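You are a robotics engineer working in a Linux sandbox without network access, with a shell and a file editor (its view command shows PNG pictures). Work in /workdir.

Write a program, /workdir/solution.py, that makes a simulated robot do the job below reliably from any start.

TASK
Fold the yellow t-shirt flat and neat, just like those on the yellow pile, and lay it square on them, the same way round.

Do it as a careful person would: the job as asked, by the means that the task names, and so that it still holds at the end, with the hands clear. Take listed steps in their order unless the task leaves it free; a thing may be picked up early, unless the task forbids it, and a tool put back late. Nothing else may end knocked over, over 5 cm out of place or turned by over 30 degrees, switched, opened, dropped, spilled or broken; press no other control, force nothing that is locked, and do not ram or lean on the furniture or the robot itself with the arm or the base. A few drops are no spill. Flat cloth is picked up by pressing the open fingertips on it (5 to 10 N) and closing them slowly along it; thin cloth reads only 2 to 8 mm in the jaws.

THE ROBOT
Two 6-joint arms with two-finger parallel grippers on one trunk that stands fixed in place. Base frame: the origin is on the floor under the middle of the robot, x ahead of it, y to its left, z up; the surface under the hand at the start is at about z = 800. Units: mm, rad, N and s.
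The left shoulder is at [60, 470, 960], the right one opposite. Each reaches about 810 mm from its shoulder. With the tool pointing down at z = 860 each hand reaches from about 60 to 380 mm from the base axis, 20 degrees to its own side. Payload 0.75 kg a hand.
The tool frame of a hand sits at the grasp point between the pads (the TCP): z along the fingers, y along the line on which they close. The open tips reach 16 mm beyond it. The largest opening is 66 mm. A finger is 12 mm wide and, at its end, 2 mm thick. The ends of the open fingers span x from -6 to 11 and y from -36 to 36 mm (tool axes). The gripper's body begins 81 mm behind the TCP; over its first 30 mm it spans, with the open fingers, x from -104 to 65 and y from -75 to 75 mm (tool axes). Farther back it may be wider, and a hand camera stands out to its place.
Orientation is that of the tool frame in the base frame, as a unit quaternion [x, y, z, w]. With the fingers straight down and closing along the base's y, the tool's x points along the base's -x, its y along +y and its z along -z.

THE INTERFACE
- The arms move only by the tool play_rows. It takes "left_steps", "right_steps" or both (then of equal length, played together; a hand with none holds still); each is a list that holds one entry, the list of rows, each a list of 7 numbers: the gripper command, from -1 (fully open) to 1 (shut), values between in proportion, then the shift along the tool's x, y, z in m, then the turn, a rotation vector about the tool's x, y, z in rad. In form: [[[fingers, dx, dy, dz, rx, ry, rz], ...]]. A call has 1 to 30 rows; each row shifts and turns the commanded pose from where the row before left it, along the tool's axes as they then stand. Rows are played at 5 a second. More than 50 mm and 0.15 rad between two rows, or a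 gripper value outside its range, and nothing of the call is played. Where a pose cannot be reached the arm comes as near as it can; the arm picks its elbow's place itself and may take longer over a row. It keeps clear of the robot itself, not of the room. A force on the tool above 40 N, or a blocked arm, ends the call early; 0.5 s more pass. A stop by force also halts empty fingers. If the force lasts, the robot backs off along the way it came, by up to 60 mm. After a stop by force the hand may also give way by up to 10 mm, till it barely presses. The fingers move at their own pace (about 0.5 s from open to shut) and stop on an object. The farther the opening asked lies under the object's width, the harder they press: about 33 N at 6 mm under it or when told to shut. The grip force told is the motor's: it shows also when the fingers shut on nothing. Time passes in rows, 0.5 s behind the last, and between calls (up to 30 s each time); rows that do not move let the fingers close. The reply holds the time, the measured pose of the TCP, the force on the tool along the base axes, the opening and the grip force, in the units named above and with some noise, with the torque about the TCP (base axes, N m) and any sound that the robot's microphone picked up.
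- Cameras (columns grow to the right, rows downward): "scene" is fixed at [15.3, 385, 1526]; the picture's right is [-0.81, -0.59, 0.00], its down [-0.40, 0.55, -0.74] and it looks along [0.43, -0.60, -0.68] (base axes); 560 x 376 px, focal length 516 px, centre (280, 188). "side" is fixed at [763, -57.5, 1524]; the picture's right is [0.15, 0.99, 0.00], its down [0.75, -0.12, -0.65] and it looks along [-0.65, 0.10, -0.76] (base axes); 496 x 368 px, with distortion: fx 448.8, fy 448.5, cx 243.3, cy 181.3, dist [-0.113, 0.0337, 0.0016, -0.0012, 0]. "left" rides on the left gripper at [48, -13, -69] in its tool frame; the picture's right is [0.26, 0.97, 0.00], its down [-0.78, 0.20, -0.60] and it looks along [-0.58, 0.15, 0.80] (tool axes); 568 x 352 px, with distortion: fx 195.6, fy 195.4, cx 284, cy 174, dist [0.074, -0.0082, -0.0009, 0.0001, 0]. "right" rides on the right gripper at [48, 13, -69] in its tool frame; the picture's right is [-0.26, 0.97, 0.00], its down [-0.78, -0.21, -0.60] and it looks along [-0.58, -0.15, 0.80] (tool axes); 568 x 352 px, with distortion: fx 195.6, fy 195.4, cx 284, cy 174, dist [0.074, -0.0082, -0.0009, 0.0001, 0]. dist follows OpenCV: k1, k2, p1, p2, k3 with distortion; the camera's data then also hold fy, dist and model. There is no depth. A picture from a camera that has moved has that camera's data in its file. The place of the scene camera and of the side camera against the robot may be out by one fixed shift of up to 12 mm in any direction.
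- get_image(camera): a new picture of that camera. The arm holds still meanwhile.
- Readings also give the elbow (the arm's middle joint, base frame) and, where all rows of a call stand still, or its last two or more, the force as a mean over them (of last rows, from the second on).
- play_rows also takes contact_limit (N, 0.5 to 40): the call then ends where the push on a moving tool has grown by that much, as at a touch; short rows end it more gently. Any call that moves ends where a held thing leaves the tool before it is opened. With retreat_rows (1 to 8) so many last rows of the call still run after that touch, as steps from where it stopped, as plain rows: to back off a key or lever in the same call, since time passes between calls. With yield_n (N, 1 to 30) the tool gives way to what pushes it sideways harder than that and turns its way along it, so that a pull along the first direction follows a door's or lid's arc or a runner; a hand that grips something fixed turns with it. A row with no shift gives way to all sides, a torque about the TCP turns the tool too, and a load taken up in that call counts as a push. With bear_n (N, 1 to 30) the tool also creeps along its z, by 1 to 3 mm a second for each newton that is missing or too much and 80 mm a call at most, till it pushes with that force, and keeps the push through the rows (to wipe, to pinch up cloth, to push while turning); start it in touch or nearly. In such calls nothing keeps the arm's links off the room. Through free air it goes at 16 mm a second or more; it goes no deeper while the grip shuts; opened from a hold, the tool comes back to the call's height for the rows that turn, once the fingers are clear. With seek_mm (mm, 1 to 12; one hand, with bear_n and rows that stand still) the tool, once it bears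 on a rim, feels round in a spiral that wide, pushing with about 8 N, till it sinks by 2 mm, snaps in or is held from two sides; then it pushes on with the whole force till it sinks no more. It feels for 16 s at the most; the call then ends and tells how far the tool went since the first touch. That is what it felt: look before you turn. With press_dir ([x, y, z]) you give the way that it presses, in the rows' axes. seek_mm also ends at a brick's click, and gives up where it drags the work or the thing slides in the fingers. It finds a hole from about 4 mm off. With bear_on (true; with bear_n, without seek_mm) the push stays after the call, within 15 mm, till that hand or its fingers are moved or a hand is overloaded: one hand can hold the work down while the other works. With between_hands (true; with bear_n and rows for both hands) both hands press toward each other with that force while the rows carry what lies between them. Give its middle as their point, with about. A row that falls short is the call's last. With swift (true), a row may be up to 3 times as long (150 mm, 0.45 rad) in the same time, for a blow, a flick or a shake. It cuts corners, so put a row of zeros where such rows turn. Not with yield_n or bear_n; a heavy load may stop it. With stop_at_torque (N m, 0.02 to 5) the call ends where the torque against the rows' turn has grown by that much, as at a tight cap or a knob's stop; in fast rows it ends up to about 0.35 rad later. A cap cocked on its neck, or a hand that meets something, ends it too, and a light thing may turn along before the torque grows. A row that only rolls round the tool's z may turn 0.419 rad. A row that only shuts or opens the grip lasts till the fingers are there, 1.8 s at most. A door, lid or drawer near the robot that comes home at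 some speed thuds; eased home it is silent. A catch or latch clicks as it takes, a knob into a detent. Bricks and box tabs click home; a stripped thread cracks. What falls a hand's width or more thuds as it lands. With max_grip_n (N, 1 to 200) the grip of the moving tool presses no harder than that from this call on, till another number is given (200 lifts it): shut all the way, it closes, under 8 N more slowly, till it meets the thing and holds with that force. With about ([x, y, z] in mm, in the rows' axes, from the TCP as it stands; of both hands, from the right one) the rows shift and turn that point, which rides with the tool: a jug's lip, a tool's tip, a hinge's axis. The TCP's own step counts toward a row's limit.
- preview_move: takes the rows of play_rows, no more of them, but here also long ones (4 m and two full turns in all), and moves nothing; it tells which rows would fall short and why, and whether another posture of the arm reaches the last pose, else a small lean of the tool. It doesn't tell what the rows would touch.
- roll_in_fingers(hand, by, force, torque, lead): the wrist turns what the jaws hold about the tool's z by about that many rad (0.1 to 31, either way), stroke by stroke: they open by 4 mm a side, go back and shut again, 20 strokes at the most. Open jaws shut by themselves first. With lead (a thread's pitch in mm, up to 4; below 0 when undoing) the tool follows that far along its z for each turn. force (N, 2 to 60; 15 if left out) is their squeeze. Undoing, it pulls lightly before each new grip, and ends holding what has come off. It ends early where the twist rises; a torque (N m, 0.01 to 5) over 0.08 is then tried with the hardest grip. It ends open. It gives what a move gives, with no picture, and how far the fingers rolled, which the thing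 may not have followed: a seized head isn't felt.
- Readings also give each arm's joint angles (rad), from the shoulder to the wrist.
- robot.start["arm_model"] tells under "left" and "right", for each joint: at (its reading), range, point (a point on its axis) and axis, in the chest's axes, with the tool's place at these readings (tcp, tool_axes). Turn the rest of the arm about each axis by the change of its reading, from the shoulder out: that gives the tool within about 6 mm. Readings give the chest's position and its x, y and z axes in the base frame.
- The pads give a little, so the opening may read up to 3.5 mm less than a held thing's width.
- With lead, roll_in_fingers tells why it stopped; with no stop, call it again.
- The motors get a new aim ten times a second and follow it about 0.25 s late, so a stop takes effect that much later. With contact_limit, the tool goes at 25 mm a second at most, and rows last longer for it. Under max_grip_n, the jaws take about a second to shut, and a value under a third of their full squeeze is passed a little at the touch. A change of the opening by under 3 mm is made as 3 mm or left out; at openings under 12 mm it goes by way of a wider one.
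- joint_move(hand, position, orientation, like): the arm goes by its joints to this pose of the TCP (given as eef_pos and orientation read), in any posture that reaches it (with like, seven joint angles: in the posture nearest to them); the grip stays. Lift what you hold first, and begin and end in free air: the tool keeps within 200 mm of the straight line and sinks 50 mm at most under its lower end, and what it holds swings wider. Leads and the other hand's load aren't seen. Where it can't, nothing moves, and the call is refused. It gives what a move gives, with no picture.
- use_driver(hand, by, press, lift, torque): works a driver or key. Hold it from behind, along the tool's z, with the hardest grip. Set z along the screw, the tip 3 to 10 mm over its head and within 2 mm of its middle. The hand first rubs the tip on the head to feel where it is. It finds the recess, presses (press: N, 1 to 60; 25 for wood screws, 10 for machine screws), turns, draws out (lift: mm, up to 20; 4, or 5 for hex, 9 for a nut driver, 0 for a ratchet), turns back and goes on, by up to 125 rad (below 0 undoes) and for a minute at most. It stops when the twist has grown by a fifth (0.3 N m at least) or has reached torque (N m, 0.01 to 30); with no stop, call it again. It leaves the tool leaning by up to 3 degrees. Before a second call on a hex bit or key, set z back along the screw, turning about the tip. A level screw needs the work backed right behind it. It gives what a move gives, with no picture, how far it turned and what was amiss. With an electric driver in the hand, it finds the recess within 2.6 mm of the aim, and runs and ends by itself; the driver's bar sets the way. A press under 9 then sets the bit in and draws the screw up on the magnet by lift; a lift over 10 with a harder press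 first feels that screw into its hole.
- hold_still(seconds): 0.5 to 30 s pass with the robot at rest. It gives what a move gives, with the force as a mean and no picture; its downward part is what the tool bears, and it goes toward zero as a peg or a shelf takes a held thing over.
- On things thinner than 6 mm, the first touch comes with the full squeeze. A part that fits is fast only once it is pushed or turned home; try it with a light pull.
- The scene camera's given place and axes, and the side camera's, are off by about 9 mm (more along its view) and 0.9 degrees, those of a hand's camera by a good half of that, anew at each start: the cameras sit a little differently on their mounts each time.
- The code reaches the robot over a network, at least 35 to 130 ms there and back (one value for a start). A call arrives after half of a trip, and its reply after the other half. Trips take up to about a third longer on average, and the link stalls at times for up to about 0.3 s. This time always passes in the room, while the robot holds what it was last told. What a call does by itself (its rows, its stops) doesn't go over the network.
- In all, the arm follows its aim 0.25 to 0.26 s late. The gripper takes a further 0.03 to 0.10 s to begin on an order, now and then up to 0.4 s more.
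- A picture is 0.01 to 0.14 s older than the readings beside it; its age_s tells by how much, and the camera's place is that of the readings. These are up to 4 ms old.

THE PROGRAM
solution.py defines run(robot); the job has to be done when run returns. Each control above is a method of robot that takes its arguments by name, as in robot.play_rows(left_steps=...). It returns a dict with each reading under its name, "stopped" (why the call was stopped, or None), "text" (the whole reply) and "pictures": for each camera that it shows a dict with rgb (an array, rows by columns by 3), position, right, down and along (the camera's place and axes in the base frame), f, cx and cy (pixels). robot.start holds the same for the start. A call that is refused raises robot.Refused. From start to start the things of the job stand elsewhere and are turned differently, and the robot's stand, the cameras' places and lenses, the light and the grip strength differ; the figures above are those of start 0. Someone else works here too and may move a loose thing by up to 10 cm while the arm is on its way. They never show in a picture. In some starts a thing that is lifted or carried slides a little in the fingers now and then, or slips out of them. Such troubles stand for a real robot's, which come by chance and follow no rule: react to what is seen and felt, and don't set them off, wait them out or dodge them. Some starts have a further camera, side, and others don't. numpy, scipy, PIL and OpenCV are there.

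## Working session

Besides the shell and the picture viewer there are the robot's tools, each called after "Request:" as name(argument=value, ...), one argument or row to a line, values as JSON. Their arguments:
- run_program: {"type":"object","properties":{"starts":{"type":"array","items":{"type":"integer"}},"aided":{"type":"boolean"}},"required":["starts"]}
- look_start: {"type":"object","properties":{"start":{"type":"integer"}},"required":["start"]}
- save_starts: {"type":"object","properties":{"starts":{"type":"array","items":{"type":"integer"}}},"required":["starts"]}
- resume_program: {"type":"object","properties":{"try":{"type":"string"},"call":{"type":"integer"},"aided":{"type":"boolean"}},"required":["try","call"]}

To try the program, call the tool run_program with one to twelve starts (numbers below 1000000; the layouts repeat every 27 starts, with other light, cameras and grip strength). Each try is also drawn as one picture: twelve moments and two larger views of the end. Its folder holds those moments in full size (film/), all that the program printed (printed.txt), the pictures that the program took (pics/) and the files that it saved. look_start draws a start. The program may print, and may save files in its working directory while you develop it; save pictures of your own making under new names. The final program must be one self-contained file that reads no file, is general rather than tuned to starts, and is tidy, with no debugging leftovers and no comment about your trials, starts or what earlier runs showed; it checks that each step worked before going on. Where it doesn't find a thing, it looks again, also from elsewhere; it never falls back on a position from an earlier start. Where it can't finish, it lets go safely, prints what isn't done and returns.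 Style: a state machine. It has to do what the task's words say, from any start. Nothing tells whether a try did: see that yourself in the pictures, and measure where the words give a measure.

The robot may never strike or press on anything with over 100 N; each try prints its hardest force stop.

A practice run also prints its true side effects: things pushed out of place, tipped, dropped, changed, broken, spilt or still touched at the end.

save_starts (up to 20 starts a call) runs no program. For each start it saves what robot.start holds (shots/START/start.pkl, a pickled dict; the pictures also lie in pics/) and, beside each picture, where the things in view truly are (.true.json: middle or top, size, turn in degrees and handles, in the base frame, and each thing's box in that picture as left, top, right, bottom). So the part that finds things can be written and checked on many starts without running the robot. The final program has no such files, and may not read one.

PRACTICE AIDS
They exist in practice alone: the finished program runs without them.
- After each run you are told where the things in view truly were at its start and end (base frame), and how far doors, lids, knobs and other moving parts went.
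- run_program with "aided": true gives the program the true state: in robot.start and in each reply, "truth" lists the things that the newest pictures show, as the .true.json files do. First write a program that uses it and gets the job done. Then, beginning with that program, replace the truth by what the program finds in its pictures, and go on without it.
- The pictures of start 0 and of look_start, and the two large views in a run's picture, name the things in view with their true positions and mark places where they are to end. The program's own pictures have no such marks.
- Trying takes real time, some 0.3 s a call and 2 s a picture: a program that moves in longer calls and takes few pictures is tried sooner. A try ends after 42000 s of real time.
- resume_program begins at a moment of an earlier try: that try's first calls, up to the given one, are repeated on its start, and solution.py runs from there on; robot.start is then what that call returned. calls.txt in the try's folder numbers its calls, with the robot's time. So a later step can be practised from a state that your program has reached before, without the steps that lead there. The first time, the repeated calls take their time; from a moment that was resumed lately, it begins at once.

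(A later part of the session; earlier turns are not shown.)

View /workdir/view/side.png

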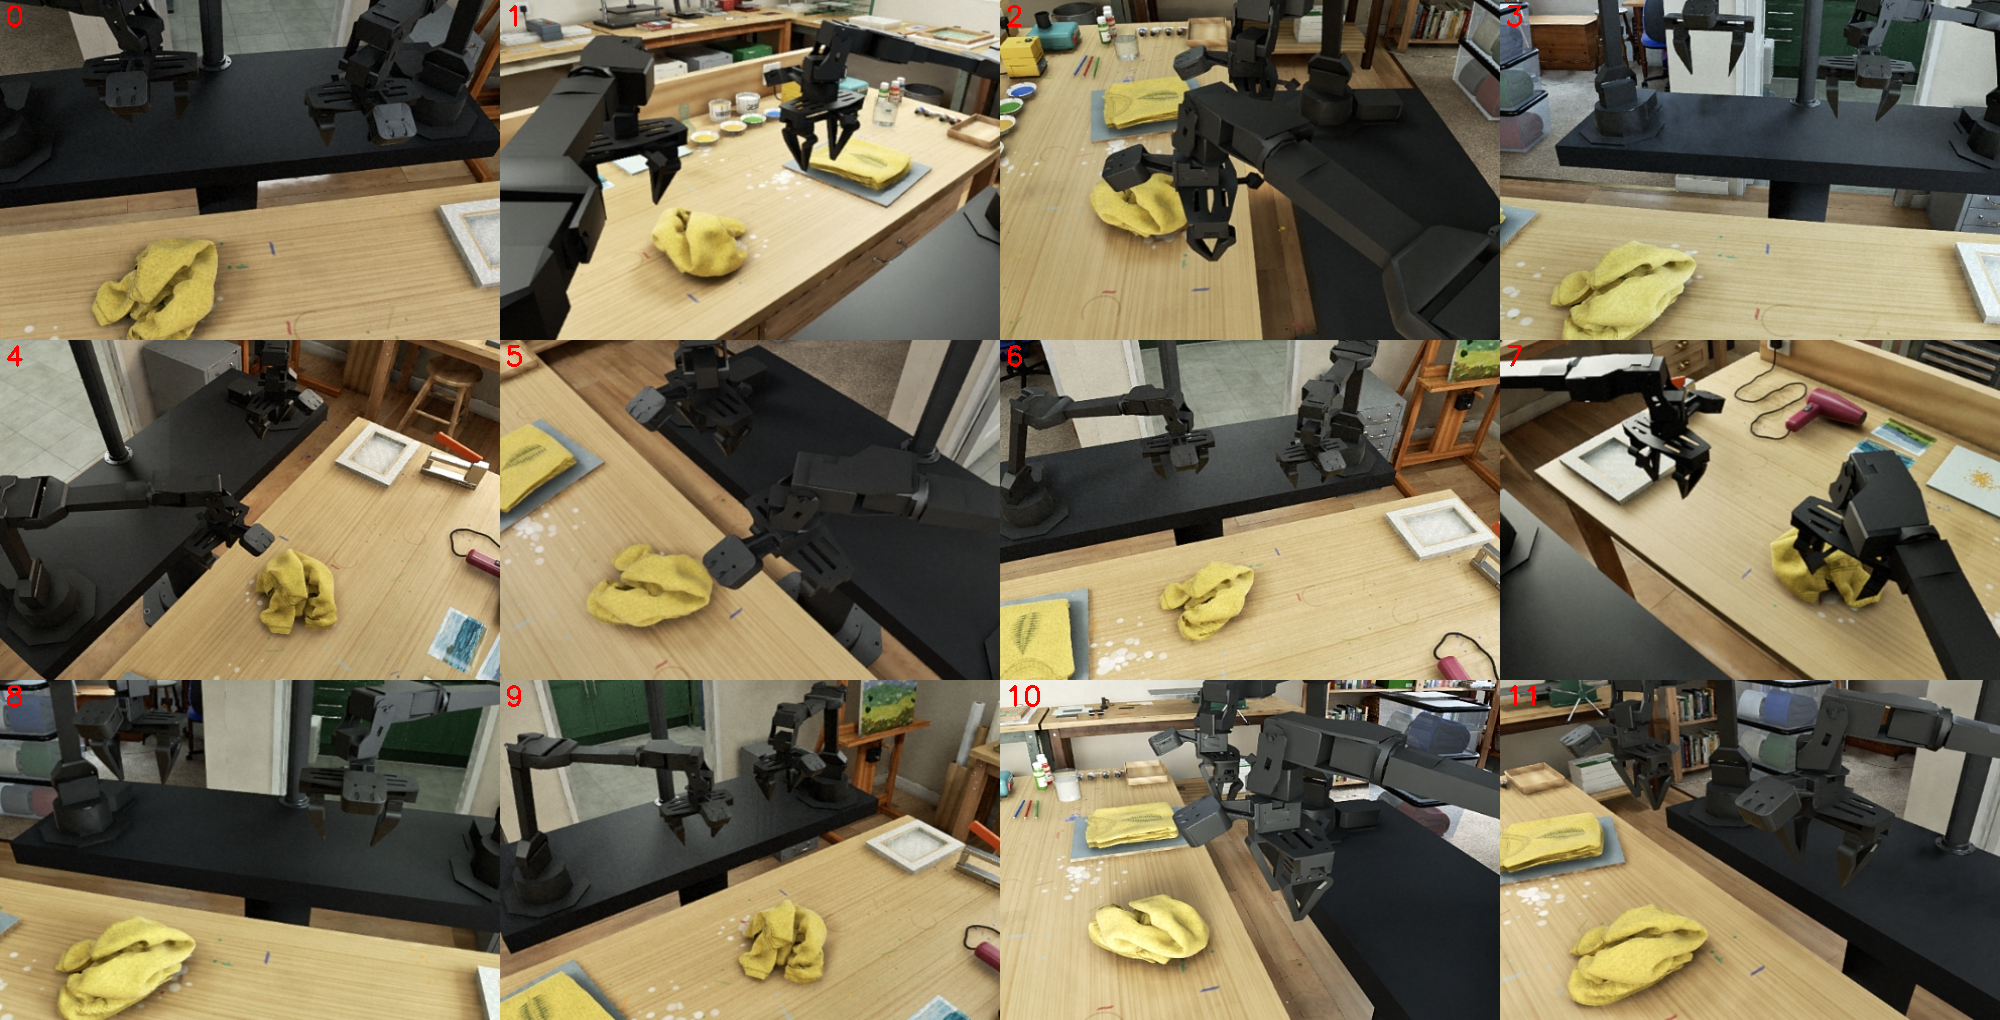

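```bash
cd /workdir; which gcc g++ cc clang tcc rustc; python3 -V; python3 -c "import numba" ; python3 -c "import torch"; python3 -c "import matplotlib"; python3 -c "import skimage"; python3 -c "import sklearn"; mkdir -p dev; cat > dev/lib0.py <<'E'
import time, pickle
import numpy as np, cv2
from scipy.spatial.transform import Rotation as Rot
np.set_printoptions(precision=1, suppress=True, linewidth=200)
SH = {'left': np.array([60., 470., 960.]), 'right': np.array([60., -470., 960.])}
DOWN = np.diag([-1., 1., -1.])
def Rz(a): return Rot.from_euler('z', a, degrees=True).as_matrix()
def tool(yaw=0., lean=0., toward=0.):
    """yaw about vertical; then fingers lean by `lean` deg toward azimuth `toward`"""
    t = np.radians(toward)
    ax = np.array([np.sin(t), -np.cos(t), 0.])
    return Rot.from_rotvec(ax*np.radians(lean)).as_matrix() @ Rz(yaw) @ DOWN
class Bot:
    def __init__(s, robot):
        s.r = robot; s.last = robot.start; s.n = 0; s.log = []
        s.cmd = {h: s.pose(h) for h in SH}
        s.grip = {h: (-1. if s.last[h+'_opening'] > 60 else 1. if s.last[h+'_opening'] < 12 else 1-s.last[h+'_opening']/33) for h in SH}
    def pose(s, h):
        return np.array(s.last[h+'_eef_pos'], float), Rot.from_quat(s.last[h+'_orientation']).as_matrix()
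    def took(s, rep, tag=''):
        s.last = {**s.last, **rep}
        s.log.append({k: v for k, v in rep.items() if k != 'pictures'})
        return rep
    def show(s, tag=''):
        o = f"{tag} t={s.last['time_s']} stop={s.last.get('stopped')}"
        for h in SH:
            p, R = s.pose(h)
            o += f"\n   {h[0]} p={p} err={p-s.cmd[h][0]} rerr={np.degrees(Rot.from_matrix(R@s.cmd[h][1].T).as_rotvec())} F={s.last[h+'_wrist_force']} open={s.last[h+'_opening']} gf={s.last[h+'_grasp_force']}"
        print(o)
    def play(s, paths, **kw):
        """paths: hand -> list of (p,R,grip)"""
        n = len(next(iter(paths.values())))
        for i in range(0, n, 30):
            args = {}
            for h, path in paths.items():
                p, R = s.cmd[h]; rows = []
                for q, Q, g in path[i:i+30]:
                    rows.append([float(g), *(R.T@(q-p)/1000).tolist(), *Rot.from_matrix(R.T@Q).as_rotvec().tolist()])
                    p, R = q, Q; s.grip[h] = g
                s.cmd[h] = (p, R); args[h+'_steps'] = [rows]
            t = time.time()
            rep = s.took(s.r.play_rows(**args, **kw))
            s.wall = time.time()-t
            if rep['stopped']:
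                print('STOPPED', rep['stopped'])
                for h in paths: s.cmd[h] = s.pose(h)
                break
        return rep
    def path(s, legs, speed=200., turn=0.14, hold=0):
        """legs: list of dict hand->(p,R[,grip])"""
        hands = {h for l in legs for h in l}
        cur = {h: (*s.cmd[h], s.grip[h]) for h in hands}; out = {h: [] for h in hands}
        for l in legs:
            goal = {}; n = l.get('n', 1) if False else 1
            for h in hands:
                g = l.get(h, cur[h]); g = (np.array(g[0], float), cur[h][1] if g[1] is None else g[1], g[2] if len(g) > 2 else cur[h][2])
                goal[h] = g
                n = max(n, np.linalg.norm(g[0]-cur[h][0])/(speed/5), Rot.from_matrix(cur[h][1].T@g[1]).magnitude()/turn)
            n = int(np.ceil(n-1e-6))
            for h in hands:
                a, b = cur[h], goal[h]; rv = Rot.from_matrix(a[1].T@b[1]).as_rotvec()
                for k in range(1, n+1):
                    u = k/n
                    out[h].append((a[0]+(b[0]-a[0])*u, a[1]@Rot.from_rotvec(rv*u).as_matrix(), a[2]+(b[2]-a[2])*u))
            cur = goal
        for h in hands: out[h] += [out[h][-1]]*hold
        return out
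    def go(s, *legs, speed=200., turn=0.14, hold=0, **kw):
        return s.play(s.path(legs, speed, turn, hold), **kw)
    def pic(s, cam, name=None):
        t = time.time()
        rep = s.took(s.r.get_image(camera=cam)); p = rep['pictures'][cam]
        s.n += 1
        pickle.dump({'pic': p, 'cam': cam, 'rep': {k: v for k, v in s.last.items() if k != 'pictures'}}, open(f"p_{name or s.n}_{cam}.pkl", 'wb'))
        return p
E
cat > dev/e1.py <<'E'
def run(robot):
    b = Bot(robot)
    t=time.time()
    b.go({'right': ([400,-560,1100], tool(0)), 'left': ([400,200,1150], tool(0))}); b.show('a'); print(b.wall, b.last['text'], list(b.last.get('pictures',{})))
    for i in range(3):
        b.go({'right': b.cmd['right']}); b.show('zero'); print(b.wall)
    b.pic('right','a'); print(b.last['text'])
    b.pic('left','a')
    b.go({'right': ([470,-560,1050], tool(0,-25,0)), 'left': ([450,100,1150], tool(0,-20,0))}); b.show('b'); print(b.wall)
    b.pic('right','b'); b.pic('left','b')
    b.go({'right': ([480,-560,1000], tool(0,0,0)), 'left': ([450,0,1250], tool(-45,20,-45))}); b.show('c'); print(b.wall)
    b.pic('right','c'); b.pic('left','c')
    b.go({'right': ([480,-150,1000], tool(0,0,0)), 'left': ([350,300,1100], tool(0))}); b.show('d'); print(b.wall)
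    b.pic('right','d'); b.pic('scene','d')
    print(time.time()-t)
    print(robot.start.get('truth'), b.last.get('truth'))
E
cat dev/lib0.py dev/e1.py > solution.py
```

```text
Python 3.13.15
which: no gcc in (/usr/local/sbin:/usr/local/bin:/usr/sbin:/usr/bin:/sbin:/bin)
which: no g++ in (/usr/local/sbin:/usr/local/bin:/usr/sbin:/usr/bin:/sbin:/bin)
which: no cc in (/usr/local/sbin:/usr/local/bin:/usr/sbin:/usr/bin:/sbin:/bin)
which: no clang in (/usr/local/sbin:/usr/local/bin:/usr/sbin:/usr/bin:/sbin:/bin)
which: no tcc in (/usr/local/sbin:/usr/local/bin:/usr/sbin:/usr/bin:/sbin:/bin)
which: no rustc in (/usr/local/sbin:/usr/local/bin:/usr/sbin:/usr/bin:/sbin:/bin)
Traceback (most recent call last):
  File "<string>", line 1, in <module>
    import numba
ModuleNotFoundError: No module named 'numba'
Traceback (most recent call last):
  File "<string>", line 1, in <module>
    import torch
ModuleNotFoundError: No module named 'torch'
Traceback (most recent call last):
  File "<string>", line 1, in <module>
    import matplotlib
ModuleNotFoundError: No module named 'matplotlib'
Traceback (most recent call last):
  File "<string>", line 1, in <module>
    import skimage
ModuleNotFoundError: No module named 'skimage'
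Traceback (most recent call last):
  File "<string>", line 1, in <module>
    import sklearn
ModuleNotFoundError: No module named 'sklearn'
```

Request:
run_program(
  starts=[0],
  aided=true,
)

```text
start 0: the program ran to its end; ended at 12 s after 15 calls; force stops 0; side effects: none; picture: runs/004_start0/film.png
truly, at the start (base frame, mm): yellow t-shirt middle [436.0, -144.0, 832.0], its own corners (two of the hem, then the upper outer ends) [[414.0, -87.0, 801.0], [462.0, -137.0, 801.0], [427.0, -250.0, 804.0], [400.0, -172.0, 801.0]], the middle of its top edge [403.0, -159.0, 859.0], 18% lying open; unstapled canvas middle [420.0, 500.0, 810.0], turned 90.0 degrees
truly, at the end (base frame, mm): yellow t-shirt middle [436.0, -144.0, 832.0], its own corners (two of the hem, then the upper outer ends) [[414.0, -87.0, 801.0], [462.0, -137.0, 801.0], [427.0, -250.0, 804.0], [400.0, -172.0, 801.0]], the middle of its top edge [403.0, -159.0, 859.0], 18% lying open; unstapled canvas middle [420.0, 500.0, 810.0], turned 90.0 degrees
 2.9, -4.4] open=66.1 gf=0.0
   r p=[ 398.8 -559.5 1096. ] err=[-1.2  0.5 -4. ] rerr=[ 1.  -0.  -0.2] F=[-3.4, 1.3, -2.6] open=66.1 gf=0.0
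2.2626893520355225
zero t=4.5 stop=None
   l p=[ 398.9  200.6 1151.3] err=[-1.1  0.6  1.3] rerr=[-0.1 -0.  -0.1] F=[-4.0, 3.9, -4.2] open=66.1 gf=0.1
   r p=[ 398.9 -559.6 1096.1] err=[-1.1  0.4 -3.9] rerr=[ 1.  -0.  -0.2] F=[-3.1, 2.0, -3.0] open=66.1 gf=0.0
2.821524143218994
zero t=5.3 stop=None
   l p=[ 399.   200.6 1151.4] err=[-1.   0.6  1.4] rerr=[-0.2 -0.  -0.1] F=[-3.9, 3.3, -3.7] open=66.1 gf=0.1
   r p=[ 399.  -559.6 1096.3] err=[-1.   0.4 -3.7] rerr=[ 1.  -0.1 -0.2] F=[-2.9, 0.4, -1.7] open=66.1 gf=0.1
2.1792359352111816
taken
b t=6.4 stop=None
   l p=[ 407.7  185.1 1150.3] err=[-42.3  85.1   0.3] rerr=[ -0.4 -16.9  -0.3] F=[-5.1, 3.0, -5.4] open=66.1 gf=0.0
   r p=[ 416.4 -560.2 1083.1] err=[-53.6  -0.2  33.1] rerr=[  1.4 -18.7   0. ] F=[-3.5, 0.4, -2.6] open=66.1 gf=0.1
3.120901107788086
c t=8.7 stop=None
   l p=[ 381.9   78.1 1233.2] err=[-68.1  78.1 -16.8] rerr=[  0.9 -15.6   0.2] F=[2.1, -3.9, 3.5] open=66.1 gf=0.1
   r p=[ 445.  -560.8 1031.6] err=[-35.   -0.8  31.6] rerr=[  1.5 -17.2  -0.3] F=[4.5, -1.6, 0.4] open=66.1 gf=0.0
6.089905500411987
d t=11.6 stop=None
   l p=[ 328.   382.  1070.1] err=[-22.   82.  -29.9] rerr=[ -0.3 -16.3  -0.1] F=[1.7, -1.0, 0.6] open=66.1 gf=0.0
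   r p=[ 442.1 -154.4 1043.6] err=[-37.9  -4.4  43.6] rerr=[  0.7 -18.5   0. ] F=[-3.0, -3.0, -2.9] open=66.1 gf=0.1
8.6728994846344
46.63869547843933
[{'name': 'yellow t-shirt', 'centre': [436.0, -144.0, 832.0], 'corners': [[337.0, -118.0, 820.0], [447.0, -269.0, 805.0], [558.0, -163.0, 810.0], [390.0, -56.0, 844.0]], 'top_z': 892.0, 'own_corners': [[414.0, -87.0, 801.0], [462.0, -137.0, 801.0], [427.0, -250.0, 804.0], [400.0, -172.0, 801.0]], 'lies_open': 0.18, 'neck': [403.0, -159.0, 859.0]}, {'name': 'unstapled canvas', 'centre': [420.0, 500.0, 810.0], 'size': [240.0, 180.0, 20.0], 'yaw': 90.0, 'tilt': 180, 'foot_top_z': [800.0, 820.0]}] [{'name': 'yellow t-shirt', 'centre': [436.0, -144.0, 832.0], 'corners': [[337.0, -118.0, 820.0], [447.0, -269.0, 805.0], [558.0, -163.0, 810.0], [390.0, -56.0, 844.0]], 'top_z': 892.0, 'own_corners': [[414.0, -87.0, 801.0], [462.0, -137.0, 801.0], [427.0, -250.0, 804.0], [400.0, -172.0, 801.0]], 'lies_open': 0.18, 'neck': [403.0, -159.0, 859.0]}, {'name': 'unstapled canvas', 'centre': [420.0, 500.0, 810.0], 'size': [240.0, 180.0, 20.0], 'yaw': 90.0, 'tilt': 180, 'foot_top_z': [800.0, 820.0]}]
```

```bash
cd /workdir; ls runs/004_start0 runs/004_start0/*/; cat runs/004_start0/printed.txt | head -70; cat runs/004_start0/calls.txt
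```

```text
runs/004_start0:
calls.txt
film
film.png
p_a_left.pkl
p_a_right.pkl
p_b_left.pkl
p_b_right.pkl
p_c_left.pkl
p_c_right.pkl
p_d_right.pkl
p_d_scene.pkl
pics
printed.txt
solution.py

runs/004_start0/film/:
00_0s.png
01_0s.png
02_5s.png
03_5s.png
04_5s.png
05_12s.png
06_12s.png
07_12s.png
08_12s.png
09_12s.png
10_12s.png
11_12s.png

runs/004_start0/pics/:
000_left.json
000_left.png
000_right.json
000_right.png
000_scene.json
000_scene.png
000_side.json
000_side.png
006_right.json
006_right.png
007_left.json
007_left.png
009_right.json
009_right.png
010_left.json
010_left.png
012_right.json
012_right.png
013_left.json
013_left.png
016_right.json
016_right.png
017_scene.json
017_scene.png
a t=3.0 stop=None
   l p=[ 398.5  200.7 1150.9] err=[-1.5  0.7  0.9] rerr=[-0.1  0.1 -0.1] F=[-4.5, 3.4, -3.4] open=66.1 gf=0.1
   r p=[ 398.4 -558.1 1095.9] err=[-1.6  1.9 -4.1] rerr=[ 1.  -0.  -0.1] F=[-2.8, 1.2, -2.6] open=66.1 gf=0.1
8.521465063095093 time_s: 3.0
left_eef_pos: [398.5, 200.7, 1150.9]
left_orientation: [0.001, 1.0, -0.001, -0.001]
left_wrist_force: [-4.5, 3.4, -3.4]
left_torque: [-0.02, -0.06, 0.0]
left_opening: 66.1
left_grasp_force: 0.1
left_joint angles: [0.67, 0.367, 0.0, 0.749, 0.003, 2.026, 0.67]
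left_elbow: [188.0, 368.8, 1218.7]
right_eef_pos: [398.4, -558.1, 1095.9]
right_orientation: [0.001, 1.0, 0.009, 0.0]
right_wrist_force: [-2.8, 1.2, -2.6]
right_torque: [-0.03, -0.05, 0.02]
right_opening: 66.1
right_grasp_force: 0.1
right_joint angles: [-0.265, -0.023, 0.0, 1.48, 0.019, 1.691, -0.262]
right_elbow: [111.0, -484.0, 1261.1]
left joints allow a turn about the tool's z of: [3.665, -2.269]
right joints allow a turn about the tool's z of: [3.316, -2.793]
chest position: [-0.0, -0.2, 960.1]
chest axes: [[1.0, 0.0, 0.0], [0.0, 1.0, 0.0], [0.0, 0.0, 1.0]] []
zero t=3.8 stop=None
   l p=[ 398.9  200.6 1151.1] err=[-1.1  0.6  1.1] rerr=[-0.1 -0.  -0.1] F=[-4.5, 2.9, -4.4] open=66.1 gf=0.0
   r p=[ 398.8 -559.5 1096. ] err=[-1.2  0.5 -4. ] rerr=[ 1.  -0.  -0.2] F=[-3.4, 1.3, -2.6] open=66.1 gf=0.0
2.2626893520355225
zero t=4.5 stop=None
   l p=[ 398.9  200.6 1151.3] err=[-1.1  0.6  1.3] rerr=[-0.1 -0.  -0.1] F=[-4.0, 3.9, -4.2] open=66.1 gf=0.1
   r p=[ 398.9 -559.6 1096.1] err=[-1.1  0.4 -3.9] rerr=[ 1.  -0.  -0.2] F=[-3.1, 2.0, -3.0] open=66.1 gf=0.0
2.821524143218994
zero t=5.3 stop=None
   l p=[ 399.   200.6 1151.4] err=[-1.   0.6  1.4] rerr=[-0.2 -0.  -0.1] F=[-3.9, 3.3, -3.7] open=66.1 gf=0.1
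   r p=[ 399.  -559.6 1096.3] err=[-1.   0.4 -3.7] rerr=[ 1.  -0.1 -0.2] F=[-2.9, 0.4, -1.7] open=66.1 gf=0.1
2.1792359352111816
taken
b t=6.4 stop=None
   l p=[ 407.7  185.1 1150.3] err=[-42.3  85.1   0.3] rerr=[ -0.4 -16.9  -0.3] F=[-5.1, 3.0, -5.4] open=66.1 gf=0.0
   r p=[ 416.4 -560.2 1083.1] err=[-53.6  -0.2  33.1] rerr=[  1.4 -18.7   0. ] F=[-3.5, 0.4, -2.6] open=66.1 gf=0.1
3.120901107788086
c t=8.7 stop=None
   l p=[ 381.9   78.1 1233.2] err=[-68.1  78.1 -16.8] rerr=[  0.9 -15.6   0.2] F=[2.1, -3.9, 3.5] open=66.1 gf=0.1
   r p=[ 445.  -560.8 1031.6] err=[-35.   -0.8  31.6] rerr=[  1.5 -17.2  -0.3] F=[4.5, -1.6, 0.4] open=66.1 gf=0.0
6.089905500411987
d t=11.6 stop=None
   l p=[ 328.   382.  1070.1] err=[-22.   82.  -29.9] rerr=[ -0.3 -16.3  -0.1] F=[1.7, -1.0, 0.6] open=66.1 gf=0.0
   r p=[ 442.1 -154.4 1043.6] err=[-37.9  -4.4  43.6] rerr=[  0.7 -18.5   0. ] F=[-3.0, -3.0, -2.9] open=66.1 gf=0.1
8.6728994846344
46.63869547843933
[{'name': 'yellow t-shirt', 'centre': [436.0, -144.0, 832.0], 'corners': [[337.0, -118.0, 820.0], [447.0, -269.0, 805.0], [558.0, -163.0, 810.0], [390.0, -56.0, 844.0]], 'top_z': 892.0, 'own_corners': [[414.0, -87.0, 801.0], [462.0, -137.0, 801.0], [427.0, -250.0, 804.0], [400.0, -172.0, 801.0]], 'lies_open': 0.18, 'neck': [403.0, -159.0, 859.0]}, {'name': 'unstapled canvas', 'centre': [420.0, 500.0, 810.0], 'size': [240.0, 180.0, 20.0], 'yaw': 90.0, 'tilt': 180, 'foot_top_z': [800.0, 820.0]}] [{'name': 'yellow t-shirt', 'centre': [436.0, -144.0, 832.0], 'corners': [[337.0, -118.0, 820.0], [447.0, -269.0, 805.0], [558.0, -163.0, 810.0], [390.0, -56.0, 844.0]], 'top_z': 892.0, 'own_corners': [[414.0, -87.0, 801.0], [462.0, -137.0, 801.0], [427.0, -250.0, 804.0], [400.0, -172.0, 801.0]], 'lies_open': 0.18, 'neck': [403.0, -159.0, 859.0]},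 {'name': 'unstapled canvas', 'centre': [420.0, 500.0, 810.0], 'size': [240.0, 180.0, 20.0], 'yaw': 90.0, 'tilt': 180, 'foot_top_z': [800.0, 820.0]}]
1 3.0 s play_rows
2 3.8 s play_rows
3 4.5 s play_rows
4 5.3 s play_rows
5 5.3 s get_image
6 5.4 s get_image
7 6.4 s play_rows
8 6.4 s get_image
9 6.5 s get_image
10 8.7 s play_rows
11 8.7 s get_image
12 8.8 s get_image
13 11.6 s play_rows
14 11.7 s get_image
15 11.8 s get_image
```

```bash
cd /workdir; cat > tools/mont.py <<'E'
import sys, cv2, numpy as np, pickle
# mont.py out cols scale files...
out, cols, sc = sys.argv[1], int(sys.argv[2]), float(sys.argv[3])
ims=[]
for f in sys.argv[4:]:
    im = pickle.load(open(f,'rb'))['pic']['rgb'][...,::-1].copy() if f.endswith('pkl') else cv2.imread(f)
    im = cv2.resize(im,None,fx=sc,fy=sc,interpolation=cv2.INTER_CUBIC if sc>1 else cv2.INTER_AREA)
    cv2.putText(im,f.split('/')[-1].rsplit('.',1)[0],(4,16),0,0.55,(0,0,255),2); ims.append(im)
H=max(i.shape[0] for i in ims); W=max(i.shape[1] for i in ims)
rows=-(-len(ims)//cols); S=np.zeros((rows*H,cols*W,3),np.uint8)
for k,i in enumerate(ims): S[k//cols*H:k//cols*H+i.shape[0],k%cols*W:k%cols*W+i.shape[1]]=i
cv2.imwrite(out,S)
E
cd runs/004_start0; python3 ../../tools/mont.py ../../view/a.png 2 1.5 p_a_right.pkl p_c_right.pkl p_c_left.pkl p_d_right.pkl
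```

```text
(no output)
```

View /workdir/view/a.png

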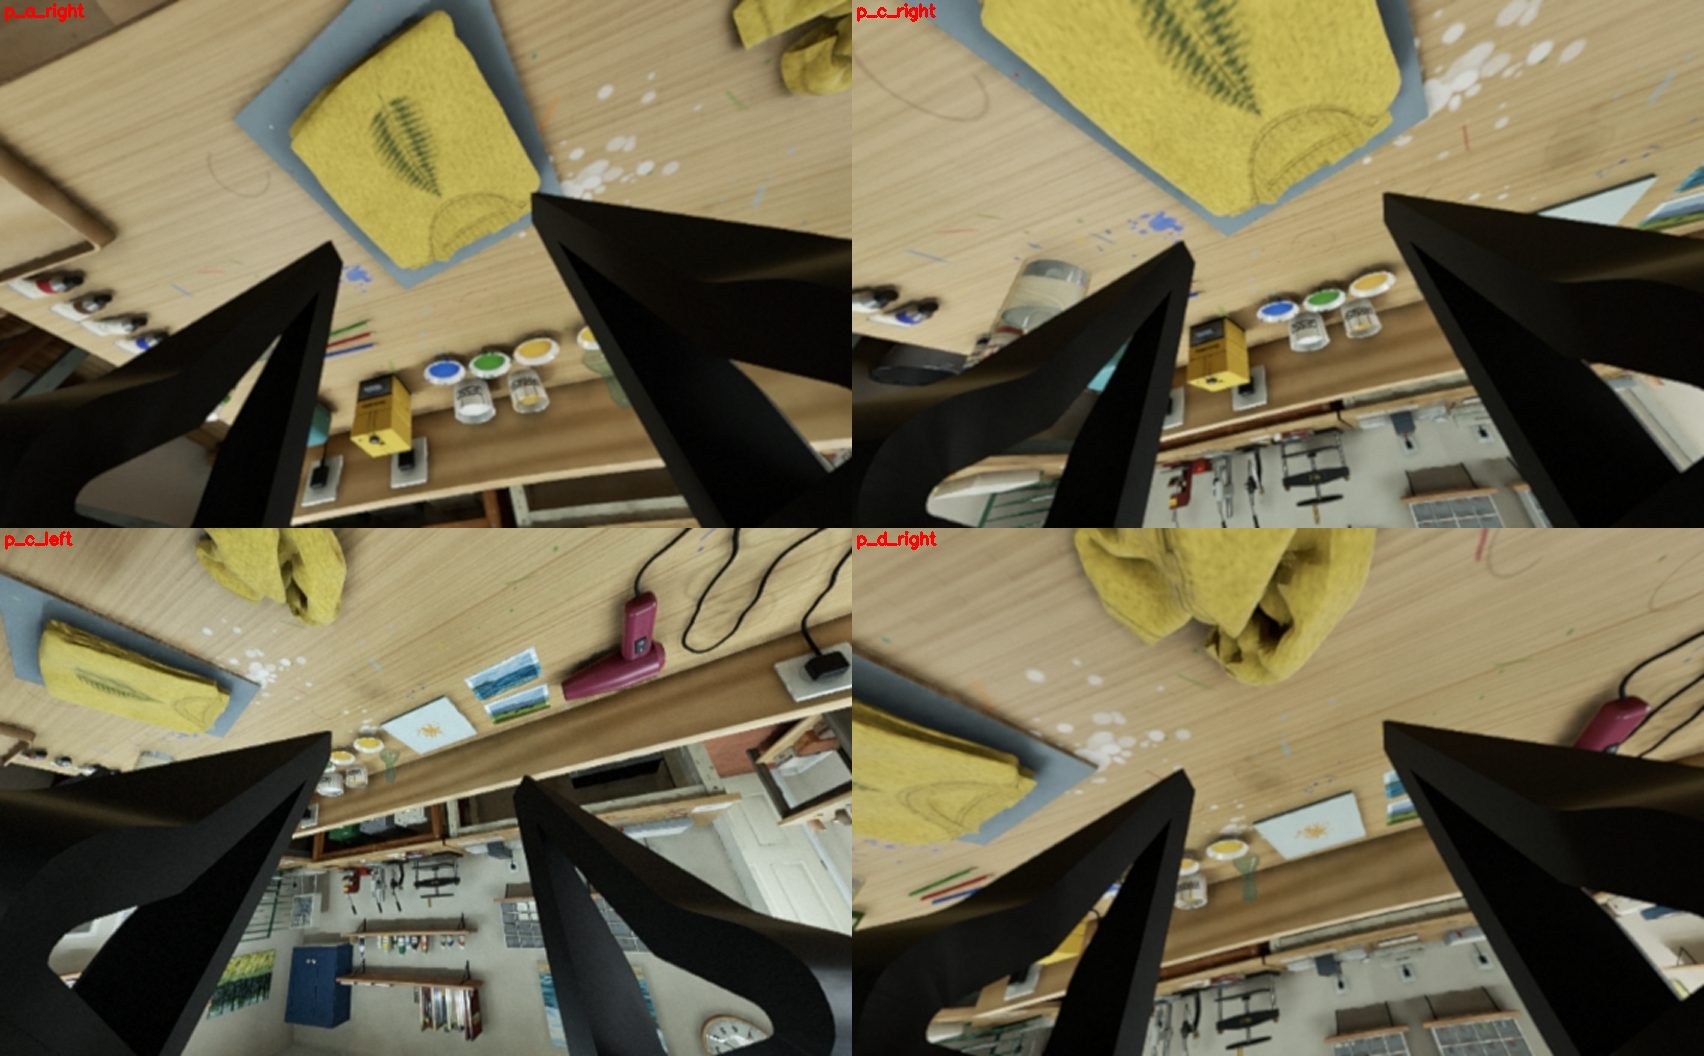

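```bash
cd /workdir; cat > dev/kin.py <<'E'
UPPER, FORE, HAND, CRANK = 305.9, 300.0, 200.0, 0.196
def joints(h, p, R):
    """(waist, shoulder, elbow, roll, pitch, turn) or None"""
    w = np.asarray(p, float) - HAND*R[:, 2] - SH[h]
    az = np.arctan2(w[1], w[0]); r = np.hypot(w[0], w[1]); d = np.hypot(r, w[2])
    c = (d*d - UPPER**2 - FORE**2)/(2*UPPER*FORE)
    if abs(c) > 1: return None
    e = np.arccos(c)
    a1 = np.arctan2(r, w[2]) - np.arctan2(FORE*np.sin(e), UPPER+FORE*np.cos(e))
    F = Rot.from_euler('ZY', [az, a1+e]).as_matrix()
    q4, q5, q6 = Rot.from_matrix(F.T@R).as_euler('ZYZ')
    if abs(q4) > np.pi/2+0.6:
        q4, q5, q6 = q4-np.sign(q4)*np.pi, -q5, q6-np.sign(q6)*np.pi
    return np.array([az, a1-CRANK, e+CRANK, q4, q5, q6])
LO = np.array([-3.0, -1.81, 0.35, -3.0, -1.8, -3.0]); HI = np.array([3.0, 1.2, 3.05, 3.0, 2.17, 3.0])
def margin(h, p, R):
    q = joints(h, p, R)
    return -1. if q is None else float(np.minimum(q-LO, HI-q).min())
E
cat > /tmp/t.py <<'E'
exec(open('dev/lib0.py').read()); exec(open('dev/kin.py').read())
import glob
np.set_printoptions(precision=3)
for f in sorted(glob.glob('runs/004_start0/p_*_right.pkl')):
    r=pickle.load(open(f,'rb'))['rep']
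    for h in SH:
        print(h, r[h+'_joint angles'], joints(h,r[h+'_eef_pos'],Rot.from_quat(r[h+'_orientation']).as_matrix()))
for z in (1300,1400,1500,1600):
  for lean in (0,20,40,60,80,100):
    print(z,lean,[r for r in range(200,820,40) if margin('right',[60+r,-470,z],tool(0,lean,0))>0])
E
python3 /tmp/t.py
```

```text
left [0.67, 0.368, 0.0, 0.744, 0.003, 2.028, 0.668] [-0.67   0.368  0.744 -0.003  2.027 -0.67 ]
right [-0.269, -0.021, 0.0, 1.475, 0.019, 1.691, -0.264] [-0.269 -0.021  1.475  0.018  1.691 -0.262]
left [0.668, 0.539, 0.0, 0.457, 0.049, 2.183, 0.691] [-0.67   0.542  0.452 -0.047  2.186 -0.69 ]
right [-0.246, 0.108, 0.0, 1.365, -0.005, 1.782, -0.253] [-0.246  0.108  1.363 -0.004  1.783 -0.252]
left [0.997, 0.496, 0.0, 0.319, -0.302, 1.822, 0.026] [-0.996  0.495  0.319  0.3    1.822 -0.027]
right [-0.286, -0.056, 0.0, 1.763, 0.119, 1.157, -0.314] [-0.286 -0.058  1.764  0.118  1.155 -0.312]
left [0.387, -0.431, 0.0, 1.986, -0.103, 1.319, 0.398] [-0.389 -0.431  1.986  0.104  1.32  -0.399]
right [0.777, 0.305, 0.0, 1.25, -0.22, 1.351, 0.799] [ 0.777  0.304  1.25  -0.222  1.349  0.8  ]
1300 0 []
1300 20 [200, 240, 280, 320]
1300 40 [200, 240, 280, 320, 360, 400, 440]
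1300 60 [200, 240, 280, 320, 360, 400, 440, 480, 520, 560]
1300 80 [200, 240, 280, 320, 360, 400, 440, 480, 520, 560, 600, 640]
1300 100 [200, 240, 280, 320, 360, 400, 440, 480, 520, 560, 600, 640, 680]
1400 0 []
1400 20 []
1400 40 [200, 240]
1400 60 [200, 240, 280, 320, 360, 400, 440]
1400 80 [200, 240, 280, 320, 360, 400, 440, 480, 520, 560]
1400 100 [200, 240, 280, 320, 360, 400, 440, 480, 520, 560, 600, 640]
1500 0 []
1500 20 []
1500 40 []
1500 60 []
1500 80 [200, 240, 280, 320, 360]
1500 100 [200, 240, 280, 320, 360, 400, 440, 480, 520]
1600 0 []
1600 20 []
1600 40 []
1600 60 []
1600 80 []
1600 100 []
```

```bash
cd /workdir; python3 - <<'E'
s=open('dev/lib0.py').read()
s=s.replace("""        n = len(next(iter(paths.values())))
""","""        n = len(next(iter(paths.values())))
        for h, path in paths.items():
            m = min(margin(h, q, Q) for q, Q, g in path)
            if m < 0: print('!!! LIMIT', h, round(m, 2), path[-1][0])
""")
s=s.replace("""            if rep['stopped']:
""","""            if not rep['text'].startswith('time_s'): print('   NOTE', rep['text'].split('time_s')[0])
            if rep['stopped']:
""")
s+='''
    def pinch(s, h, xy, R, z0=830., force=7., rows=8):
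        p = np.array([*xy, z0]); up = p - R[:, 2]*60
        s.go({h: (up, R, -1.)}); s.go({h: (p, R, -1.)}, speed=100); s.show('above')
        z = [[-1., 0, 0, 0, 0, 0, 0]]*6+[[-1+2*(k+1)/rows, 0, 0, 0, 0, 0, 0] for k in range(rows)]+[[1., 0, 0, 0, 0, 0, 0]]*2
        t = time.time()
        rep = s.took(s.r.play_rows(**{h+'_steps': [z]}, bear_n=force)); s.grip[h] = 1.
        s.show('pinched %.0f' % (time.time()-t)); print(rep['text'].split('time_s')[0], rep['text'].split('chest axes')[1][55:])
        s.cmd[h] = (s.pose(h)[0], R)
    def truth(s):
        for t in s.last.get('truth', []):
            if t['name'] == 'yellow t-shirt':
                print('   truth', t['own_corners'], 'neck', t['neck'], 'open', t['lies_open']); return t
'''
open('dev/lib0.py','w').write(s)
E
cat > dev/e2.py <<'E'
def run(robot):
    b = Bot(robot)
    t=time.time()
    b.go({'right': ([400,-150,980], tool(0)), 'left': ([350,250,1100], tool(0))}); b.pic('right','h0')
    b.go({'right': ([440,-200,980], tool(90))}); b.pic('right','h1')
    b.go({'right': ([480,-150,980], tool(180))}); b.pic('right','h2')
    b.go({'right': ([440,-200,980], tool(90))}, {'right': ([427,-240,900], tool(0))}); b.pic('right','h3')
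    b.pinch('right', (427,-235), tool(0), 835); b.pic('right','g')
    b.go({'right': ([427,-235,900], tool(0))}); b.show('lift'); print(b.wall); b.pic('right','l0'); b.truth()
    b.go({'right': ([427,-200,1150], tool(0,20,36))}, {'right': ([427,-150,1430], tool(0,85,36))}, hold=3); b.show('high'); print(b.wall)
    b.pic('scene','l1'); b.truth(); b.pic('side','l1')
    b.go({'left': ([350,280,1100], tool(-75,60,-75),1.)}); b.pic('left','l1'); b.truth()
    print(time.time()-t)
E
cat dev/lib0.py dev/kin.py dev/e2.py > solution.py
```

```text
(no output)
```

Request:
run_program(
  starts=[0],
  aided=true,
)

```text
start 0: the program ran to its end; ended at 28 s after 19 calls; force stops 0; side effects: fern tee is still touched; picture: runs/005_start0/film.png
truly, at the start (base frame, mm): yellow t-shirt middle [436.0, -144.0, 832.0], its own corners (two of the hem, then the upper outer ends) [[414.0, -87.0, 801.0], [462.0, -137.0, 801.0], [427.0, -250.0, 804.0], [400.0, -172.0, 801.0]], the middle of its top edge [403.0, -159.0, 859.0], 18% lying open; unstapled canvas middle [420.0, 500.0, 810.0], turned 90.0 degrees
truly, at the end (base frame, mm): yellow t-shirt middle [450.0, -142.0, 1166.0], its own corners (two of the hem, then the upper outer ends) [[485.0, -151.0, 913.0], [399.0, -125.0, 1080.0], [445.0, -153.0, 1412.0], [449.0, -89.0, 968.0]], the middle of its top edge [386.0, -138.0, 1222.0], 10% lying open; unstapled canvas middle [420.0, 500.0, 810.0], turned 90.0 degrees
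truly, parts that move: staple gun lever turns from 0 (shut) to 22 (open) degrees: -0 at the start, -0 to -0 on the way, -0 at the end
above t=15.1 stop=None
   l p=[ 350.7  249.2 1094.4] err=[ 0.7 -0.8 -5.6] rerr=[0.3 0.8 0.3] F=[0.7, -0.8, -1.1] open=66.1 gf=0.1
   r p=[ 429.1 -232.6  841.3] err=[2.1 2.4 6.3] rerr=[ 0.9 -0.5  0.3] F=[0.8, 0.4, 1.5] open=66.1 gf=0.1
pinched 79 t=19.1 stop=None
   l p=[ 350.5  249.3 1094.8] err=[ 0.5 -0.7 -5.2] rerr=[0.3 0.7 0.3] F=[1.0, -0.4, -0.2] open=66.1 gf=0.0
   r p=[ 430.9 -228.1  819.8] err=[  3.9   6.9 -15.2] rerr=[ 1.6 -1.   0. ] F=[-0.3, -0.3, 8.1] open=4.6 gf=20.6
 .0001, 1.0]]
lift t=20.3 stop=None
   l p=[ 350.5  249.3 1095. ] err=[ 0.5 -0.7 -5. ] rerr=[0.3 0.7 0.3] F=[1.0, -0.6, 0.3] open=66.1 gf=0.0
   r p=[ 417.3 -244.3  873. ] err=[ -9.7  -9.3 -27. ] rerr=[-0.5  2.1  0. ] F=[-0.7, -0.9, -2.4] open=4.3 gf=20.2
22.423080921173096
   truth [[414.0, -87.0, 801.0], [462.0, -137.0, 801.0], [419.0, -246.0, 849.0], [400.0, -172.0, 803.0]] neck [393.0, -170.0, 848.0] open 0.18
high t=24.8 stop=None
   l p=[ 350.4  249.7 1095.4] err=[ 0.4 -0.3 -4.6] rerr=[0.3 0.7 0.3] F=[0.4, -0.2, 0.2] open=66.1 gf=0.1
   r p=[ 428.3 -157.2 1408.9] err=[  1.3  -7.2 -21.1] rerr=[-0.5  1.1  0.1] F=[-1.4, -0.6, -3.6] open=4.3 gf=20.1
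80.38294458389282
   truth [[487.0, -151.0, 911.0], [397.0, -132.0, 1078.0], [445.0, -153.0, 1410.0], [444.0, -93.0, 966.0]] neck [385.0, -142.0, 1221.0] open 0.09
   truth [[485.0, -151.0, 913.0], [399.0, -125.0, 1080.0], [445.0, -153.0, 1412.0], [449.0, -89.0, 968.0]] neck [386.0, -138.0, 1222.0] open 0.1
286.3147084712982
```

```bash
cd /workdir; cd runs/005_start0; python3 ../../tools/mont.py ../../view/a.png 3 1.15 p_h0_right.pkl p_h1_right.pkl p_h2_right.pkl p_h3_right.pkl p_g_right.pkl p_l0_right.pkl p_l1_scene.pkl p_l1_side.pkl p_l1_left.pkl
```

```text
(no output)
```

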